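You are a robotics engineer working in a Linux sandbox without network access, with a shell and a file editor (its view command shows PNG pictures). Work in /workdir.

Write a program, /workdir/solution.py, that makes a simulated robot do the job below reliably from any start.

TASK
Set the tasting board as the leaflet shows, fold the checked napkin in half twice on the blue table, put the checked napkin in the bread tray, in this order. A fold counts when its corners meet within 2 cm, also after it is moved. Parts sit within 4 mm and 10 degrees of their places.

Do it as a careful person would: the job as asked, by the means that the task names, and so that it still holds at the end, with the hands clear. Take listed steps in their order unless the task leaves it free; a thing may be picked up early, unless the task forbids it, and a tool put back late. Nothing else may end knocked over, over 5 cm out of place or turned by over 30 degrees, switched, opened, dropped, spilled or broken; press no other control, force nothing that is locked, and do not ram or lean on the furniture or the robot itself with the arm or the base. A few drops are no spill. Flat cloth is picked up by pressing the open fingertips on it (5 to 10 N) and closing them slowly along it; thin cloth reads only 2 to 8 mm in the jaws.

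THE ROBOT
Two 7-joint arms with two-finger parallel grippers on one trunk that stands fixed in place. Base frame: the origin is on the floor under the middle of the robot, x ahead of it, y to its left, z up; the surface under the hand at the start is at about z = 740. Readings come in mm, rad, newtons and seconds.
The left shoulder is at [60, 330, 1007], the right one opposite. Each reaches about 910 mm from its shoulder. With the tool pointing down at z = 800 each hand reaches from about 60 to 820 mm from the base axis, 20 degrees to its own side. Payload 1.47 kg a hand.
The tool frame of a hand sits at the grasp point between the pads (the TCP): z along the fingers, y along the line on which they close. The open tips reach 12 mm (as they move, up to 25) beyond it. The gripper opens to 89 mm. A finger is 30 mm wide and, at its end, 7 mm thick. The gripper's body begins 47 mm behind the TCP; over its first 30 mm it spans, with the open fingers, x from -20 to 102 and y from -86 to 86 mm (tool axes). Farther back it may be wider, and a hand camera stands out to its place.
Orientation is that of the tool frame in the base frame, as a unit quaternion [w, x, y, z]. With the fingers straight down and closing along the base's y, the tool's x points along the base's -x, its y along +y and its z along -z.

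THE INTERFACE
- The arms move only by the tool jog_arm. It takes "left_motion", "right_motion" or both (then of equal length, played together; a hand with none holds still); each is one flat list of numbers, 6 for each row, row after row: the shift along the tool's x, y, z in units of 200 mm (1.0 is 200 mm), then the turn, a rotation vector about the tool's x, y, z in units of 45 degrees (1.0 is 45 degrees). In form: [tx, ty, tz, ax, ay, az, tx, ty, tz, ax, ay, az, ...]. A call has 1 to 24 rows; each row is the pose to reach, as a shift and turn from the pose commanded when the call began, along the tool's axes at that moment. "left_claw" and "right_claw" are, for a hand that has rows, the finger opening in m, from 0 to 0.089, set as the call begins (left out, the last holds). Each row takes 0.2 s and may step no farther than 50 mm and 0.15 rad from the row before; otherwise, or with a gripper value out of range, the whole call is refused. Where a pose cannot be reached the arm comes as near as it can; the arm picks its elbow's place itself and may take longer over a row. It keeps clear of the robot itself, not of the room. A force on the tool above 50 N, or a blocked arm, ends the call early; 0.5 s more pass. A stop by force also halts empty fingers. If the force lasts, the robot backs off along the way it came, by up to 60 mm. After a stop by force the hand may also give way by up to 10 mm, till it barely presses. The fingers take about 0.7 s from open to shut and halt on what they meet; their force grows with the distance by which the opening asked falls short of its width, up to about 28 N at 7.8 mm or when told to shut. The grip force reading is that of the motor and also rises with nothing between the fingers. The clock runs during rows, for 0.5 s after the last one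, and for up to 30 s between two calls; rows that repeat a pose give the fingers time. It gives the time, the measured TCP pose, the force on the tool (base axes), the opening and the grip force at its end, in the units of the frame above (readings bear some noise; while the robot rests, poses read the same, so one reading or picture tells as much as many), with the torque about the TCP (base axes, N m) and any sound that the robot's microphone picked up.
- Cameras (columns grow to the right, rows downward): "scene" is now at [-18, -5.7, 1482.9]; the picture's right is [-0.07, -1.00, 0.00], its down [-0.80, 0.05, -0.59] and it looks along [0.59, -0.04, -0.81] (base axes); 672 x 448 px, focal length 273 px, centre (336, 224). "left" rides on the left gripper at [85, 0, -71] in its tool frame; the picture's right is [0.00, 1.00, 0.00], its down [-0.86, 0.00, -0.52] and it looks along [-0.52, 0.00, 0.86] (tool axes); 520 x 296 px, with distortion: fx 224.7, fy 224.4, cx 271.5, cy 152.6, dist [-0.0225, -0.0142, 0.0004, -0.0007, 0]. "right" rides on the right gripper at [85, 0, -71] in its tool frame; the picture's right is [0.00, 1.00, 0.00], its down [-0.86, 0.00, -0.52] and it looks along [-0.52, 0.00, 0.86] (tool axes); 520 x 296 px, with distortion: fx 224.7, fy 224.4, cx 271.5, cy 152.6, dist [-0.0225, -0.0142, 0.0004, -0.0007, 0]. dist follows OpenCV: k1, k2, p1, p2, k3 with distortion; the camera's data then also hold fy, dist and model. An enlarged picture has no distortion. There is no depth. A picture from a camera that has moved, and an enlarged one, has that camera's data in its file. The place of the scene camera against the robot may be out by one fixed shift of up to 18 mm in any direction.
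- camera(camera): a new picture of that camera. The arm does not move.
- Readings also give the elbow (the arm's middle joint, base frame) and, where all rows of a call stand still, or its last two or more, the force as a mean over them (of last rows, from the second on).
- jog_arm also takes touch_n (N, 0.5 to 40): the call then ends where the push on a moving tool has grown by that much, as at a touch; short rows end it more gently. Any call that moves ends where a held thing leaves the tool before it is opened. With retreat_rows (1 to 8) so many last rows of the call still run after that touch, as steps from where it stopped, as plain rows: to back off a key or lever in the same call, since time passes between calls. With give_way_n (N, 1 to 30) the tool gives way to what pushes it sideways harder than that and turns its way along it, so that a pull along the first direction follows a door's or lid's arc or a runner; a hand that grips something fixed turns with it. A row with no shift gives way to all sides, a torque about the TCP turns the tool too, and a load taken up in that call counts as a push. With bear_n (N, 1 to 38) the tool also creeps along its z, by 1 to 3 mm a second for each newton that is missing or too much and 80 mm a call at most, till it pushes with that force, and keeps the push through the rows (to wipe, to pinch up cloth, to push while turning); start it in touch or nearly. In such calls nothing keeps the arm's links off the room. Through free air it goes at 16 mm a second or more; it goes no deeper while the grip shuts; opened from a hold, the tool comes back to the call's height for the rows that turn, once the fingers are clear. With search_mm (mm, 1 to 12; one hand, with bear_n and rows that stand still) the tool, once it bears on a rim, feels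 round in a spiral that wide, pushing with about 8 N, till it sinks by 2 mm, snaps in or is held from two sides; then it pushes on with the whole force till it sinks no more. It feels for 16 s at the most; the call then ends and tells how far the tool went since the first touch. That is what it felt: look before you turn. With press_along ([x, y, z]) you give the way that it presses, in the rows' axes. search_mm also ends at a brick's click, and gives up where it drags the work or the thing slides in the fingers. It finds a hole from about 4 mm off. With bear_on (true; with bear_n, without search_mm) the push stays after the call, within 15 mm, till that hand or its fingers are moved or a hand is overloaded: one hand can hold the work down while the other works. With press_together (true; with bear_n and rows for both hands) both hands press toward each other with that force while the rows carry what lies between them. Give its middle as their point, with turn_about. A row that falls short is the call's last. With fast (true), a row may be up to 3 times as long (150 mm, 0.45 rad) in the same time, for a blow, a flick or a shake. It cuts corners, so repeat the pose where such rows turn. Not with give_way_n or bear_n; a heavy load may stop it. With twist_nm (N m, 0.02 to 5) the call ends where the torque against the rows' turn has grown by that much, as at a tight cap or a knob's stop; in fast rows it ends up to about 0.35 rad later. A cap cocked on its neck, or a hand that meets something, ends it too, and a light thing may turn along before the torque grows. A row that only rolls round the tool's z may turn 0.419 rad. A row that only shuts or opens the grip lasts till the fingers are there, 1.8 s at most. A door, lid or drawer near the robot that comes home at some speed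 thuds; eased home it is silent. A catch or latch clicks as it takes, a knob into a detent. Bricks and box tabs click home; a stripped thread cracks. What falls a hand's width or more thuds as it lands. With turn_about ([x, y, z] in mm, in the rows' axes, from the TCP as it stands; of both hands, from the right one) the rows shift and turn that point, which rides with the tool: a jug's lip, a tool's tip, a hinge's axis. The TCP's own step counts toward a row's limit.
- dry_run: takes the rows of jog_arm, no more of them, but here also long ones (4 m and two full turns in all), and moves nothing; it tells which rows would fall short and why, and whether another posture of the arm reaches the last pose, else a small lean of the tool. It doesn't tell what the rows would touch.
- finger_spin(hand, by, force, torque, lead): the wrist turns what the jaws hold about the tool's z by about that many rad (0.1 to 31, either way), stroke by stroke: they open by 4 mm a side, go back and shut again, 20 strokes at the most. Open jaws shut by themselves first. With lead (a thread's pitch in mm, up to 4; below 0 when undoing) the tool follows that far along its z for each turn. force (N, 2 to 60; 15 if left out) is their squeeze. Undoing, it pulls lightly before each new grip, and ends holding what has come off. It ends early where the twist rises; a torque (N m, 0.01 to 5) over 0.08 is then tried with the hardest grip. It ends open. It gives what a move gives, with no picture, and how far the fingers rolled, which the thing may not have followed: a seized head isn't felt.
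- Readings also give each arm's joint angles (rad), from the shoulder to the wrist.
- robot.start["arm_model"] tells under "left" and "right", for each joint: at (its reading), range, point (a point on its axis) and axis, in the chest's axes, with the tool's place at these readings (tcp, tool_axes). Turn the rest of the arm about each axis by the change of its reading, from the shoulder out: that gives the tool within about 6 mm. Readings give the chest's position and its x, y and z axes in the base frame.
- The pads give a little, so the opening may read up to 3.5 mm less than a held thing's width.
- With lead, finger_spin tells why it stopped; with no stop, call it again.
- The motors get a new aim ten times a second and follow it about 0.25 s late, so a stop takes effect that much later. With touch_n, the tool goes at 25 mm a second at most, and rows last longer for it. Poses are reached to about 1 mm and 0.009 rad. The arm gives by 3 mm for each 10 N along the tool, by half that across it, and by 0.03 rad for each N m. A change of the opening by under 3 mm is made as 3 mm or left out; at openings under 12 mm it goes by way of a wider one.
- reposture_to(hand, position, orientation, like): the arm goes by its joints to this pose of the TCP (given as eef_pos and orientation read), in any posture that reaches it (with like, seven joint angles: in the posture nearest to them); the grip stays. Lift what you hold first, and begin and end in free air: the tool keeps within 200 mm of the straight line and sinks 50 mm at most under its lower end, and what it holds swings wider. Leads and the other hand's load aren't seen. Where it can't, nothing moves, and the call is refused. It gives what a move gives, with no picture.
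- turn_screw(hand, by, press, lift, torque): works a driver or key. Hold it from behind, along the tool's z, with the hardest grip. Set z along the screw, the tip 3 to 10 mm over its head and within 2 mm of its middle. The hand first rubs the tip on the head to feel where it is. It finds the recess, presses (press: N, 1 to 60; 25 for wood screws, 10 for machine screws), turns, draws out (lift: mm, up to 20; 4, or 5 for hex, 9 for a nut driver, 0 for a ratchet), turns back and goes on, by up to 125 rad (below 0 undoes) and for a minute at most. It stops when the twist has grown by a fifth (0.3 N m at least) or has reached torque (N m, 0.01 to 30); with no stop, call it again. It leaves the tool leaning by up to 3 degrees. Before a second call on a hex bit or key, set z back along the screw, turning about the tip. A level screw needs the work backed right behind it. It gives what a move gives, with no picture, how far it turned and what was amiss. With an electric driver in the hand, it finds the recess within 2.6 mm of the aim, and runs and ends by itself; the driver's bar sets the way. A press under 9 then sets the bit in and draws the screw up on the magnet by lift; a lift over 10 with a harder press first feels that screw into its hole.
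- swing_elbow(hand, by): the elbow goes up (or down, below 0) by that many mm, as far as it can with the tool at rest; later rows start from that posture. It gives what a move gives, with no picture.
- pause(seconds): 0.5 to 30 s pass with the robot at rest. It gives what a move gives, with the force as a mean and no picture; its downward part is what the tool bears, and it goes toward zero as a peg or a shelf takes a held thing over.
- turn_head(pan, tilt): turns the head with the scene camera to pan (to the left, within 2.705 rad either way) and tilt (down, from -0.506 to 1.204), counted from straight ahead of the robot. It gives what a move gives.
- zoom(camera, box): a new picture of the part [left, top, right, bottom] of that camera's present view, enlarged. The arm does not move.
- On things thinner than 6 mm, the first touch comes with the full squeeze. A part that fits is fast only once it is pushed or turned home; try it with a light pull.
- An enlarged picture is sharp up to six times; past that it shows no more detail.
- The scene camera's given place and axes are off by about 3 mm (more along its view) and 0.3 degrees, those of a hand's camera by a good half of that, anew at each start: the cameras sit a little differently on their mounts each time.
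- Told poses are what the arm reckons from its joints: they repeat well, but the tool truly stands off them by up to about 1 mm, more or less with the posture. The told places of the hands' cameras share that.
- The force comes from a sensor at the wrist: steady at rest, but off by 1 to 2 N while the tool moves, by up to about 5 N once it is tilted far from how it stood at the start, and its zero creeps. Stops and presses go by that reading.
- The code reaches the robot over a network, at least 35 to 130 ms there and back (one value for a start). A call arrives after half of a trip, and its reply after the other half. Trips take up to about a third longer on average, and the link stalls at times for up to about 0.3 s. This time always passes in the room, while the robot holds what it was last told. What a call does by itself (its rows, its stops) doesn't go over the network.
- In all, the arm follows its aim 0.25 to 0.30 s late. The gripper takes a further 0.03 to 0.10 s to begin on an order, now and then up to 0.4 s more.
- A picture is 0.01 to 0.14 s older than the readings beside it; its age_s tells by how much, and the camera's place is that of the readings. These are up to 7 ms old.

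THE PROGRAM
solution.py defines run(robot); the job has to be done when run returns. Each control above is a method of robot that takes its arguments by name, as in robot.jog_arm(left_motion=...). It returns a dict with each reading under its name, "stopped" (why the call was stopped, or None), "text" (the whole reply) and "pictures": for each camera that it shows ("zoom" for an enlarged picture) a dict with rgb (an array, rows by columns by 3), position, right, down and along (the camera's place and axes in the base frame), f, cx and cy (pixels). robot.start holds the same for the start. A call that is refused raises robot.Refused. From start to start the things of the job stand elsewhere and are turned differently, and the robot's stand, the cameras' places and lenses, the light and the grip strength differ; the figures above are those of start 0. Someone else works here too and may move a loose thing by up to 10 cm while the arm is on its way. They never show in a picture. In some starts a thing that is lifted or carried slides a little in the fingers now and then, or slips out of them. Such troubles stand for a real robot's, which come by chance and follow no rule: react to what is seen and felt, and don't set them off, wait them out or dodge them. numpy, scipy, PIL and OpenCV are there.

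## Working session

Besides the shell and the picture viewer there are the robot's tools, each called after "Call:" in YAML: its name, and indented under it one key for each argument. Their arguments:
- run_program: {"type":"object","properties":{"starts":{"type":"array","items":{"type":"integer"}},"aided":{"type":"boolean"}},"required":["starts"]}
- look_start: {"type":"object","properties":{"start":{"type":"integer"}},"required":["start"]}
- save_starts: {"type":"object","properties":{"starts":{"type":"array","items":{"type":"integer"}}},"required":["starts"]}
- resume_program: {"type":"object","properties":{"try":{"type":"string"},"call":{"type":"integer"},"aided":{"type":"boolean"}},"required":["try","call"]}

Start 0 reads:
clock: 0.0
left_eef_pos: [463.0, 13.2, 996.3]
left_orientation: [0.001, 0.0, 1.0, 0.0]
left_wrist_force: [0.0, 0.0, 0.0]
left_ft_torque: [0.0, 0.0, 0.0]
left_width: 88.8
left_grasp_force: 0.2
left_joint angles: [0.398, 0.129, 0.286, 1.806, -0.04, 1.21, -2.447]
left_elbow: [135.1, 282.0, 1290.8]
right_eef_pos: [473.2, -421.1, 1032.0]
right_orientation: [0.0, -0.001, 1.0, 0.0]
right_wrist_force: [0.0, 0.0, 0.0]
right_ft_torque: [0.0, 0.0, 0.0]
right_width: 88.8
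right_grasp_force: 0.0
right_joint angles: [-1.1, -0.278, 0.785, 2.051, 0.202, 1.295, 2.751]
right_elbow: [73.0, -273.8, 1299.1]
chest position: [0.1, 0.1, 1007.0]
chest axes: [[1.0, 0.0004, 0.0], [-0.0004, 1.0, 0.0], [0.0, 0.0, 1.0]]
head pan, tilt: [-0.066, 0.935]
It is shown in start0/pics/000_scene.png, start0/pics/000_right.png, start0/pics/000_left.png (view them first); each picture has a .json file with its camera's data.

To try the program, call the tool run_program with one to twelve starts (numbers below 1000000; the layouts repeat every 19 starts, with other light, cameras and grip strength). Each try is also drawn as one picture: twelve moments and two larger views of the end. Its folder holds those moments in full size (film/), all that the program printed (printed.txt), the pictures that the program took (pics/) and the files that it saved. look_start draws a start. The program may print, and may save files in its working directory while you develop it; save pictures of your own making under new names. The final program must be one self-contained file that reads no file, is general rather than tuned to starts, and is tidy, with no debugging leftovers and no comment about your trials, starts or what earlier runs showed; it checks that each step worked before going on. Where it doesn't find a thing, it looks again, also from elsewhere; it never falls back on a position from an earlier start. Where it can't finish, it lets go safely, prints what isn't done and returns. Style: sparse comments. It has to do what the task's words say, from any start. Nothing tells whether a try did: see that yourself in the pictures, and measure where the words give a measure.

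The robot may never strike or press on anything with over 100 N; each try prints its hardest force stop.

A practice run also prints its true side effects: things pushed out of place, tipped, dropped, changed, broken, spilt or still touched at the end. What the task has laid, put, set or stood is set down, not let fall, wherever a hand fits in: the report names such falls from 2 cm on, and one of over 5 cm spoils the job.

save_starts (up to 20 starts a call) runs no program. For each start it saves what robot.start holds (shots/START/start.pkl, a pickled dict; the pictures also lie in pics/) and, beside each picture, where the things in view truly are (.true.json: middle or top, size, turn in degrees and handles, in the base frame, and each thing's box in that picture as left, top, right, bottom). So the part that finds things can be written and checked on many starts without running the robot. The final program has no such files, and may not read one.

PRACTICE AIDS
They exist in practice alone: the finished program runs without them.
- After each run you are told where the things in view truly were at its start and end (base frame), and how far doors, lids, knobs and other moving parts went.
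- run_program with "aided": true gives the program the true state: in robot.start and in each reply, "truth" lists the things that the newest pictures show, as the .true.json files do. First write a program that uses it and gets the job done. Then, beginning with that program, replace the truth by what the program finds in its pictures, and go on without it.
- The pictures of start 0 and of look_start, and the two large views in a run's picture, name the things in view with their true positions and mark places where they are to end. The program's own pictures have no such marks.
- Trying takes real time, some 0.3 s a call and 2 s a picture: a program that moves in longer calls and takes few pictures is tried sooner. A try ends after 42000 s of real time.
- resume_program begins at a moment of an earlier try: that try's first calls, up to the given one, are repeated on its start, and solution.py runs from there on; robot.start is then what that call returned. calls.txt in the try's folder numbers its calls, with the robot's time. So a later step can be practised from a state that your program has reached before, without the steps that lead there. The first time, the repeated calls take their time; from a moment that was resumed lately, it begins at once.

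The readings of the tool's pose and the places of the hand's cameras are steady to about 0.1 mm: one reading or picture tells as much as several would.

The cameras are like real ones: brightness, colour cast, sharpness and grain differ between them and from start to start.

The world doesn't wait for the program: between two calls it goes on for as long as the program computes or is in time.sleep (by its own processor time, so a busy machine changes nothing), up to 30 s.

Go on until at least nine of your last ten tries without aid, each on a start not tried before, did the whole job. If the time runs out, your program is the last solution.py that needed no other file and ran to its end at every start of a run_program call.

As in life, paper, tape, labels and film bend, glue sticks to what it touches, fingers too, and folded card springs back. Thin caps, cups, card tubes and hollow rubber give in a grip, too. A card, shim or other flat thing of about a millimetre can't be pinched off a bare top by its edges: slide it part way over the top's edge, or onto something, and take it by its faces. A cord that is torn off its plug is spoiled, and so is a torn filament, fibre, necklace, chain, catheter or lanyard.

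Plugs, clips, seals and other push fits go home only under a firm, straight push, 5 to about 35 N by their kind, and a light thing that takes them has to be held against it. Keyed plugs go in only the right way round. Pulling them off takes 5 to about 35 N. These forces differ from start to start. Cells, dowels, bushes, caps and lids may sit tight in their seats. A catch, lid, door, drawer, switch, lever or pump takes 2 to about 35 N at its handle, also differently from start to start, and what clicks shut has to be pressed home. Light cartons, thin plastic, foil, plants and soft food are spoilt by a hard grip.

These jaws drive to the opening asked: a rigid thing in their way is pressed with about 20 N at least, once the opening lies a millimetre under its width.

```bash
cd /workdir; ls -laR . | head -50; for f in start0/pics/*.json; do echo $f; cat $f; echo; done; nproc; python3 -V
```

```text
.:
total 16
drwxr-xr-x  4 agent agent 4096 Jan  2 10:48 .
drwxr-xr-x 22 root  root  4096 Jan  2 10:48 ..
drwxr-xr-x  2 agent agent 4096 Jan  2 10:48 pics
drwxr-xr-x  3 agent agent 4096 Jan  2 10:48 start0

./pics:
total 8
drwxr-xr-x 2 agent agent 4096 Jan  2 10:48 .
drwxr-xr-x 4 agent agent 4096 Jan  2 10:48 ..

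./start0:
total 12
drwxr-xr-x 3 agent agent 4096 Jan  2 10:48 .
drwxr-xr-x 4 agent agent 4096 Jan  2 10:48 ..
drwxr-xr-x 2 agent agent 4096 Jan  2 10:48 pics

./start0/pics:
total 884
drwxr-xr-x 2 agent agent   4096 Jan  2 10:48 .
drwxr-xr-x 3 agent agent   4096 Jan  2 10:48 ..
-rw-r--r-- 1 agent agent    271 Jan  1  1970 000_left.json
-rw-r--r-- 1 agent agent 236620 Jan  1  1970 000_left.png
-rw-r--r-- 1 agent agent    273 Jan  1  1970 000_right.json
-rw-r--r-- 1 agent agent 229232 Jan  1  1970 000_right.png
-rw-r--r-- 1 agent agent    194 Jan  1  1970 000_scene.json
-rw-r--r-- 1 agent agent 413956 Jan  1  1970 000_scene.png
start0/pics/000_left.json
{"position": [376.6, 13.4, 1066.4], "right": [-0.0005, 1.0, 0.0002], "down": [0.8556, 0.0003, 0.5176], "along": [0.5176, 0.0004, -0.8556], "f": 224.7, "cx": 271.5, "cy": 152.6, "fy": 224.4, "dist": [-0.0225, -0.0142, 0.0004, -0.0007, 0], "model": "radial", "age_s": 0.03}
start0/pics/000_right.json
{"position": [389.3, -421.6, 1101.8], "right": [-0.0014, 1.0, 0.0004], "down": [0.8562, 0.001, 0.5166], "along": [0.5166, 0.0012, -0.8562], "f": 224.7, "cx": 271.5, "cy": 152.6, "fy": 224.4, "dist": [-0.0225, -0.0142, 0.0004, -0.0007, 0], "model": "radial", "age_s": 0.024}
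start0/pics/000_scene.json
{"position": [-18.0, -5.7, 1482.9], "right": [-0.0666, -0.9978, 0.0], "down": [-0.8032, 0.0536, -0.5933], "along": [0.592, -0.0395, -0.805], "f": 273.0, "cx": 336.0, "cy": 224.0, "age_s": 0.014}
2
Python 3.13.15
```

View /workdir/start0/pics/000_scene.png

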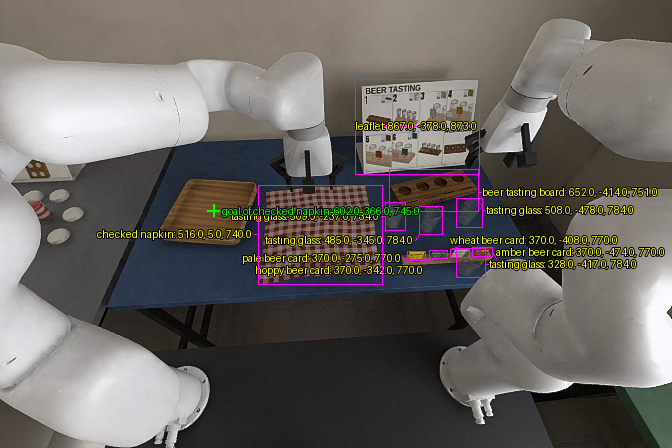

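View /workdir/start0/pics/000_right.png

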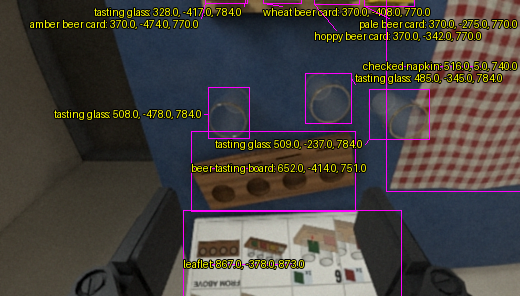

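View /workdir/start0/pics/000_left.png

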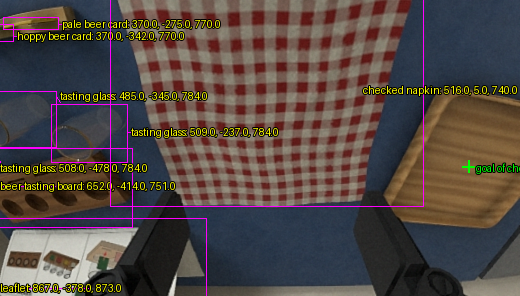

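Call:
save_starts:
  starts: [0,1,2,3,4,5,6,7,8,9,10,11,12,13,14,15,16,17,18]

```text
shots/0: start.pkl, pics/000_scene.true.json, pics/000_right.true.json, pics/000_left.true.json
shots/1: start.pkl, pics/000_scene.true.json, pics/000_right.true.json, pics/000_left.true.json
shots/2: start.pkl, pics/000_scene.true.json, pics/000_right.true.json, pics/000_left.true.json
shots/3: start.pkl, pics/000_scene.true.json, pics/000_right.true.json, pics/000_left.true.json
shots/4: start.pkl, pics/000_scene.true.json, pics/000_right.true.json, pics/000_left.true.json
shots/5: start.pkl, pics/000_scene.true.json, pics/000_right.true.json, pics/000_left.true.json
shots/6: start.pkl, pics/000_scene.true.json, pics/000_right.true.json, pics/000_left.true.json
shots/7: start.pkl, pics/000_scene.true.json, pics/000_right.true.json, pics/000_left.true.json
shots/8: start.pkl, pics/000_scene.true.json, pics/000_right.true.json, pics/000_left.true.json
shots/9: start.pkl, pics/000_scene.true.json, pics/000_right.true.json, pics/000_left.true.json
shots/10: start.pkl, pics/000_scene.true.json, pics/000_right.true.json, pics/000_left.true.json
shots/11: start.pkl, pics/000_scene.true.json, pics/000_right.true.json, pics/000_left.true.json
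shots/12: start.pkl, pics/000_scene.true.json, pics/000_right.true.json, pics/000_left.true.json
shots/13: start.pkl, pics/000_scene.true.json, pics/000_right.true.json, pics/000_left.true.json
shots/14: start.pkl, pics/000_scene.true.json, pics/000_right.true.json, pics/000_left.true.json
shots/15: start.pkl, pics/000_scene.true.json, pics/000_right.true.json, pics/000_left.true.json
shots/16: start.pkl, pics/000_scene.true.json, pics/000_right.true.json, pics/000_left.true.json
shots/17: start.pkl, pics/000_scene.true.json, pics/000_right.true.json, pics/000_left.true.json
shots/18: start.pkl, pics/000_scene.true.json, pics/000_right.true.json, pics/000_left.true.json
```

```bash
cd /workdir; cat > solution.py <<'E'
def run(robot):
    print(robot.start.keys())
    print(robot.start['arm_model'])
    print(robot.start.get('truth'))
    r=robot.zoom(camera='scene', box=[350,70,490,180])
    print(r['text'])
    r=robot.zoom(camera='scene', box=[355,80,425,130])
    r=robot.zoom(camera='scene', box=[415,80,485,130])
    r=robot.zoom(camera='scene', box=[355,125,425,175])
    r=robot.zoom(camera='scene', box=[415,125,485,175])
    r=robot.zoom(camera='scene', box=[375,160,500,290])
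E
ls shots/0 shots/0/pics; cat shots/0/pics/*scene.true.json
```

```text
shots/0:
pics
start.pkl

shots/0/pics:
000_left.json
000_left.png
000_left.true.json
000_right.json
000_right.png
000_right.true.json
000_scene.json
000_scene.png
000_scene.true.json
{"time_s": 0.0, "things": [{"name": "beer tasting board", "centre": [652.0, -414.0, 751.0], "size": [296.0, 108.0, 22.0], "yaw": -76.0, "tilt": 0, "foot_top_z": [740.0, 762.0], "box": [389, 169, 478, 211]}, {"name": "tasting glass", "centre": [509.0, -237.0, 784.0], "size": [53.0, 53.0, 88.0], "yaw": 14.0, "tilt": 0, "foot_top_z": [740.0, 828.0], "box": [385, 202, 405, 230]}, {"name": "wheat beer card", "centre": [370.0, -408.0, 770.0], "size": [44.0, 3.0, 50.0], "yaw": -90.0, "tilt": 0, "foot_top_z": [745.0, 795.0], "box": [450, 249, 469, 257]}, {"name": "tasting glass", "centre": [485.0, -345.0, 784.0], "size": [53.0, 53.0, 88.0], "yaw": -122.0, "tilt": 0, "foot_top_z": [740.0, 828.0], "box": [419, 206, 442, 234]}, {"name": "pale beer card", "centre": [370.0, -275.0, 770.0], "size": [44.0, 3.0, 50.0], "yaw": -90.0, "tilt": 0, "foot_top_z": [745.0, 795.0], "box": [407, 251, 425, 260]}, {"name": "tasting glass", "centre": [328.0, -417.0, 784.0], "size": [53.0, 53.0, 88.0], "yaw": -3.0, "tilt": 0, "foot_top_z": [740.0, 828.0], "box": [456, 248, 485, 277]}, {"name": "amber beer card", "centre": [370.0, -474.0, 770.0], "size": [44.0, 3.0, 50.0], "yaw": -90.0, "tilt": 0, "foot_top_z": [745.0, 795.0], "box": [472, 247, 492, 256]}, {"name": "tasting glass", "centre": [508.0, -478.0, 784.0], "size": [53.0, 53.0, 88.0], "yaw": 24.0, "tilt": 0, "foot_top_z": [740.0, 828.0], "box": [456, 198, 482, 227]}, {"name": "hoppy beer card", "centre": [370.0, -342.0, 770.0], "size": [44.0, 3.0, 50.0], "yaw": -90.0, "tilt": 0, "foot_top_z":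 [745.0, 795.0], "box": [429, 250, 447, 258]}, {"name": "checked napkin", "centre": [516.0, 5.0, 740.0], "corners": [[325.0, 186.0, 741.0], [338.0, -176.0, 741.0], [698.0, -170.0, 741.0], [685.0, 193.0, 741.0]], "top_z": 743.0, "own_corners": [[325.0, 186.0, 741.0], [338.0, -176.0, 741.0], [698.0, -170.0, 741.0], [685.0, 193.0, 741.0]], "lies_open": 1.0, "box": [258, 185, 382, 284]}, {"name": "blue table", "top": [645.0, -30.0, 740.0], "size": [1220.0, 700.0], "yaw": -90.0}, {"name": "bread tray", "top": [602.0, 366.0, 745.0], "size": [243.0, 243.0], "yaw": -98.0}, {"name": "leaflet", "centre": [867.0, -378.0, 873.0], "size": [420.0, 193.0, 265.0], "yaw": -86.0, "tilt": 0, "foot_top_z": [740.0, 1005.0], "box": [355, 79, 479, 174]}]}
```

Call:
run_program:
  starts: [0]
  aided: true

```text
start 0: the program ran to its end; ended at 0 s after 6 calls; force stops 0; side effects: none; picture: runs/002_start0/film.png
truly, at the start (base frame, mm): beer tasting board middle [652.0, -414.0, 751.0], turned -76.0 degrees; tasting glass middle [509.0, -237.0, 784.0], turned 14.0 degrees; wheat beer card middle [370.0, -408.0, 770.0], turned -90.0 degrees; tasting glass middle [485.0, -345.0, 784.0], turned -122.0 degrees; pale beer card middle [370.0, -275.0, 770.0], turned -90.0 degrees; tasting glass middle [328.0, -417.0, 784.0], turned -3.0 degrees; amber beer card middle [370.0, -474.0, 770.0], turned -90.0 degrees; tasting glass middle [508.0, -478.0, 784.0], turned 24.0 degrees; hoppy beer card middle [370.0, -342.0, 770.0], turned -90.0 degrees; checked napkin middle [516.0, 5.0, 740.0], its own corners [[325.0, 186.0, 741.0], [338.0, -176.0, 741.0], [698.0, -170.0, 741.0], [685.0, 193.0, 741.0]], 100% lying open; blue table top [645.0, -30.0, 740.0], turned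 -90.0 degrees; bread tray top [602.0, 366.0, 745.0], turned -98.0 degrees; leaflet middle [867.0, -378.0, 873.0], turned -86.0 degrees
truly, at the end (base frame, mm): beer tasting board middle [652.0, -414.0, 751.0], turned -76.0 degrees; tasting glass middle [509.0, -237.0, 784.0], turned 14.0 degrees; wheat beer card middle [370.0, -408.0, 770.0], turned -90.0 degrees; tasting glass middle [485.0, -345.0, 784.0], turned -122.0 degrees; pale beer card middle [370.0, -275.0, 770.0], turned -90.0 degrees; tasting glass middle [328.0, -417.0, 784.0], turned -3.0 degrees; amber beer card middle [370.0, -474.0, 770.0], turned -90.0 degrees; tasting glass middle [508.0, -478.0, 784.0], turned 24.0 degrees; hoppy beer card middle [370.0, -342.0, 770.0], turned -90.0 degrees; checked napkin middle [516.0, 5.0, 740.0], its own corners [[325.0, 186.0, 741.0], [338.0, -176.0, 741.0], [698.0, -170.0, 741.0], [685.0, 193.0, 741.0]], 100% lying open; blue table top [645.0, -30.0, 740.0], turned -90.0 degrees; bread tray top [602.0, 366.0, 745.0], turned -98.0 degrees; leaflet middle [867.0, -378.0, 873.0], turned -86.0 degrees
0, 0.0], [60.0, -330.0, 0.0], [23.7, -258.6, 281.8], [73.0, -273.6, 292.0], [402.8, -392.3, 271.7], [402.8, -392.3, 271.7], [473.1, -421.2, 174.7]], 'axis': [[0.0, 0.0, 1.0], [0.8914, 0.4533, 0.0], [-0.1239, 0.2437, 0.9619], [0.3216, 0.9269, -0.1934], [0.89, -0.3657, -0.2725], [0.38, 0.925, -0.0003], [0.0001, -0.0004, -1.0]], 'slides': [False, False, False, False, False, False, False], 'tcp': [473.2, -421.3, 24.9], 'tool_axes': [[-1.0, -0.0005, -0.0001], [-0.0005, 1.0, -0.0004], [0.0001, -0.0004, -1.0]]}}
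[{'name': 'beer tasting board', 'centre': [652.0, -414.0, 751.0], 'size': [296.0, 108.0, 22.0], 'yaw': -76.0, 'tilt': 0, 'foot_top_z': [740.0, 762.0]}, {'name': 'tasting glass', 'centre': [509.0, -237.0, 784.0], 'size': [53.0, 53.0, 88.0], 'yaw': 14.0, 'tilt': 0, 'foot_top_z': [740.0, 828.0]}, {'name': 'wheat beer card', 'centre': [370.0, -408.0, 770.0], 'size': [44.0, 3.0, 50.0], 'yaw': -90.0, 'tilt': 0, 'foot_top_z': [745.0, 795.0]}, {'name': 'tasting glass', 'centre': [485.0, -345.0, 784.0], 'size': [53.0, 53.0, 88.0], 'yaw': -122.0, 'tilt': 0, 'foot_top_z': [740.0, 828.0]}, {'name': 'pale beer card', 'centre': [370.0, -275.0, 770.0], 'size': [44.0, 3.0, 50.0], 'yaw': -90.0, 'tilt': 0, 'foot_top_z': [745.0, 795.0]}, {'name': 'tasting glass', 'centre': [328.0, -417.0, 784.0], 'size': [53.0, 53.0, 88.0], 'yaw': -3.0, 'tilt': 0, 'foot_top_z': [740.0, 828.0]}, {'name': 'amber beer card', 'centre': [370.0, -474.0, 770.0], 'size': [44.0, 3.0, 50.0], 'yaw': -90.0, 'tilt': 0, 'foot_top_z': [745.0, 795.0]}, {'name': 'tasting glass', 'centre': [508.0, -478.0, 784.0], 'size': [53.0, 53.0, 88.0], 'yaw': 24.0, 'tilt': 0, 'foot_top_z': [740.0, 828.0]}, {'name': 'hoppy beer card', 'centre': [370.0, -342.0, 770.0], 'size': [44.0, 3.0, 50.0], 'yaw': -90.0, 'tilt': 0, 'foot_top_z': [745.0, 795.0]}, {'name': 'checked napkin', 'centre': [516.0, 5.0, 740.0], 'corners': [[325.0, 186.0, 741.0], [338.0, -176.0, 741.0], [698.0, -170.0, 741.0], [685.0, 193.0, 741.0]], 'top_z': 743.0, 'own_corners': [[325.0, 186.0, 741.0], [338.0, -176.0, 741.0], [698.0, -170.0, 741.0], [685.0, 193.0, 741.0]], 'lies_open': 1.0}, {'name': 'blue table', 'top': [645.0, -30.0, 740.0], 'size': [1220.0, 700.0], 'yaw': -90.0}, {'name': 'bread tray', 'top': [602.0, 366.0, 745.0], 'size': [243.0, 243.0], 'yaw': -98.0},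 {'name': 'leaflet', 'centre': [867.0, -378.0, 873.0], 'size': [420.0, 193.0, 265.0], 'yaw': -86.0, 'tilt': 0, 'foot_top_z': [740.0, 1005.0]}]
4.07 times; it has an f, cx and cy of its own
```

```bash
cd /workdir; ls -R runs/002_start0; cat runs/002_start0/calls.txt; head -c 3000 runs/002_start0/printed.txt; cat runs/002_start0/pics/001*.json
```

```text
runs/002_start0:
calls.txt
film
film.png
pics
printed.txt
solution.py

runs/002_start0/film:
00_0s.png
01_0s.png
02_0s.png
03_0s.png
04_0s.png
05_0s.png
06_0s.png
07_0s.png
08_0s.png
09_0s.png
10_0s.png
11_0s.png

runs/002_start0/pics:
000_left.json
000_left.png
000_right.json
000_right.png
000_scene.json
000_scene.png
001_zoom.json
001_zoom.png
002_zoom.json
002_zoom.png
003_zoom.json
003_zoom.png
004_zoom.json
004_zoom.png
005_zoom.json
005_zoom.png
006_zoom.json
006_zoom.png
1 0.0 s zoom
2 0.1 s zoom
3 0.1 s zoom
4 0.2 s zoom
5 0.2 s zoom
6 0.3 s zoom
dict_keys(['stopped', 'text', 'clock', 'left_eef_pos', 'left_orientation', 'left_wrist_force', 'left_ft_torque', 'left_width', 'left_grasp_force', 'left_joint angles', 'left_elbow', 'right_eef_pos', 'right_orientation', 'right_wrist_force', 'right_ft_torque', 'right_width', 'right_grasp_force', 'right_joint angles', 'right_elbow', 'chest position', 'chest axes', 'head pan, tilt', 'truth', 'pictures', 'arm_model'])
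{'left': {'at': [0.39759, 0.12985, 0.28658, 1.80624, -0.03962, 1.20969, -2.44625], 'range': [[-3.05433, 3.05433], [-2.02458, 2.05949], [-3.05433, 3.05433], [-0.05236, 3.15905], [-3.05433, 3.05433], [-1.65806, 3.10669], [-3.05433, 3.05433]], 'point': [[60.0, 330.0, 0.0], [60.0, 330.0, 0.0], [95.0, 315.3, 290.5], [135.3, 282.3, 284.0], [404.2, 61.7, 235.9], [404.2, 61.7, 235.9], [462.7, 12.9, 139.0]], 'axis': [[0.0, 0.0, -1.0], [0.3871, 0.922, 0.0], [-0.1194, 0.0501, -0.9916], [0.6298, 0.7759, -0.0366], [-0.7185, 0.5998, 0.3522], [0.641, 0.7675, 0.0004], [-0.0012, 0.0005, 1.0]], 'slides': [False, False, False, False, False, False, False], 'tcp': [462.9, 12.9, -10.8], 'tool_axes': [[-1.0, 0.0005, -0.0012], [0.0005, 1.0, -0.0005], [0.0012, -0.0005, -1.0]]}, 'right': {'at': [-1.10026, -0.27698, 0.78575, 2.05041, 0.20211, 1.29469, 2.75134], 'range': [[-3.05433, 3.05433], [-2.02458, 2.05949], [-3.05433, 3.05433], [-0.05236, 3.15905], [-3.05433, 3.05433], [-1.65806, 3.10669], [-3.05433, 3.05433]], 'point': [[60.0, -330.0, 0.0], [60.0, -330.0, 0.0], [23.7, -258.6, 281.8], [73.0, -273.6, 292.0], [402.8, -392.3, 271.7], [402.8, -392.3, 271.7], [473.1, -421.2, 174.7]], 'axis': [[0.0, 0.0, 1.0], [0.8914, 0.4533, 0.0], [-0.1239, 0.2437, 0.9619], [0.3216, 0.9269, -0.1934], [0.89, -0.3657, -0.2725], [0.38, 0.925, -0.0003], [0.0001, -0.0004, -1.0]], 'slides': [False, False, False, False, False, False, False], 'tcp': [473.2, -421.3, 24.9], 'tool_axes': [[-1.0, -0.0005, -0.0001], [-0.0005, 1.0, -0.0004], [0.0001, -0.0004, -1.0]]}}
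[{'name': 'beer tasting board', 'centre': [652.0, -414.0, 751.0], 'size': [296.0, 108.0, 22.0], 'yaw': -76.0, 'tilt': 0, 'foot_top_z': [740.0, 762.0]}, {'name': 'tasting glass', 'centre': [509.0, -237.0, 784.0], 'size': [53.0, 53.0, 88.0], 'yaw': 14.0, 'tilt': 0, 'foot_top_z': [740.0, 828.0]}, {'name': 'wheat beer card', 'centre': [370.0, -408.0, 770.0], 'size': [44.0, 3.0, 50.0], 'yaw': -90.0, 'tilt': 0, 'foot_top_z': [745.0, 795.0]}, {'name': 'tasting glass', 'centre': [485.0, -345.0, 784.0], 'size': [53.0, 53.0, 88.0], 'yaw': -122.0, 'tilt': 0, 'foot_top_z': [740.0, 828.0]}, {'name': 'pale beer card', 'centre': [370.0, -275.0, 770.0], 'size': [44.0, 3.0, 50.0], 'yaw': -90.0, 'tilt': 0, 'foot_top_z': [745.0, 795.0]}, {'name': 'tasting glass', 'centre': [328.0, -417.0, 784.0], 'size': [53.0, 53.0, 88.0], 'yaw': -3.0, 'tilt': 0, 'foot_top_z': [740.0, 828.0]}, {'name': 'amber beer card', 'centre': [370.0, -474.0, 770.0], 'size': [44.0, 3.0, 50.0], 'yaw': -90.0, 'tilt': 0, 'foot_top_z': [745.0, 795.0]}, {'name': 'tasting glass', '{"position": [-18.0, -5.6, 1482.9], "right": [-0.0668, -0.9978, 0.0], "down": [-0.8032, 0.0538, -0.5933], "along": [0.5919, -0.0397, -0.805], "f": 1111.7, "cx": -6.1, "cy": 627.2, "age_s": 0.021}
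```

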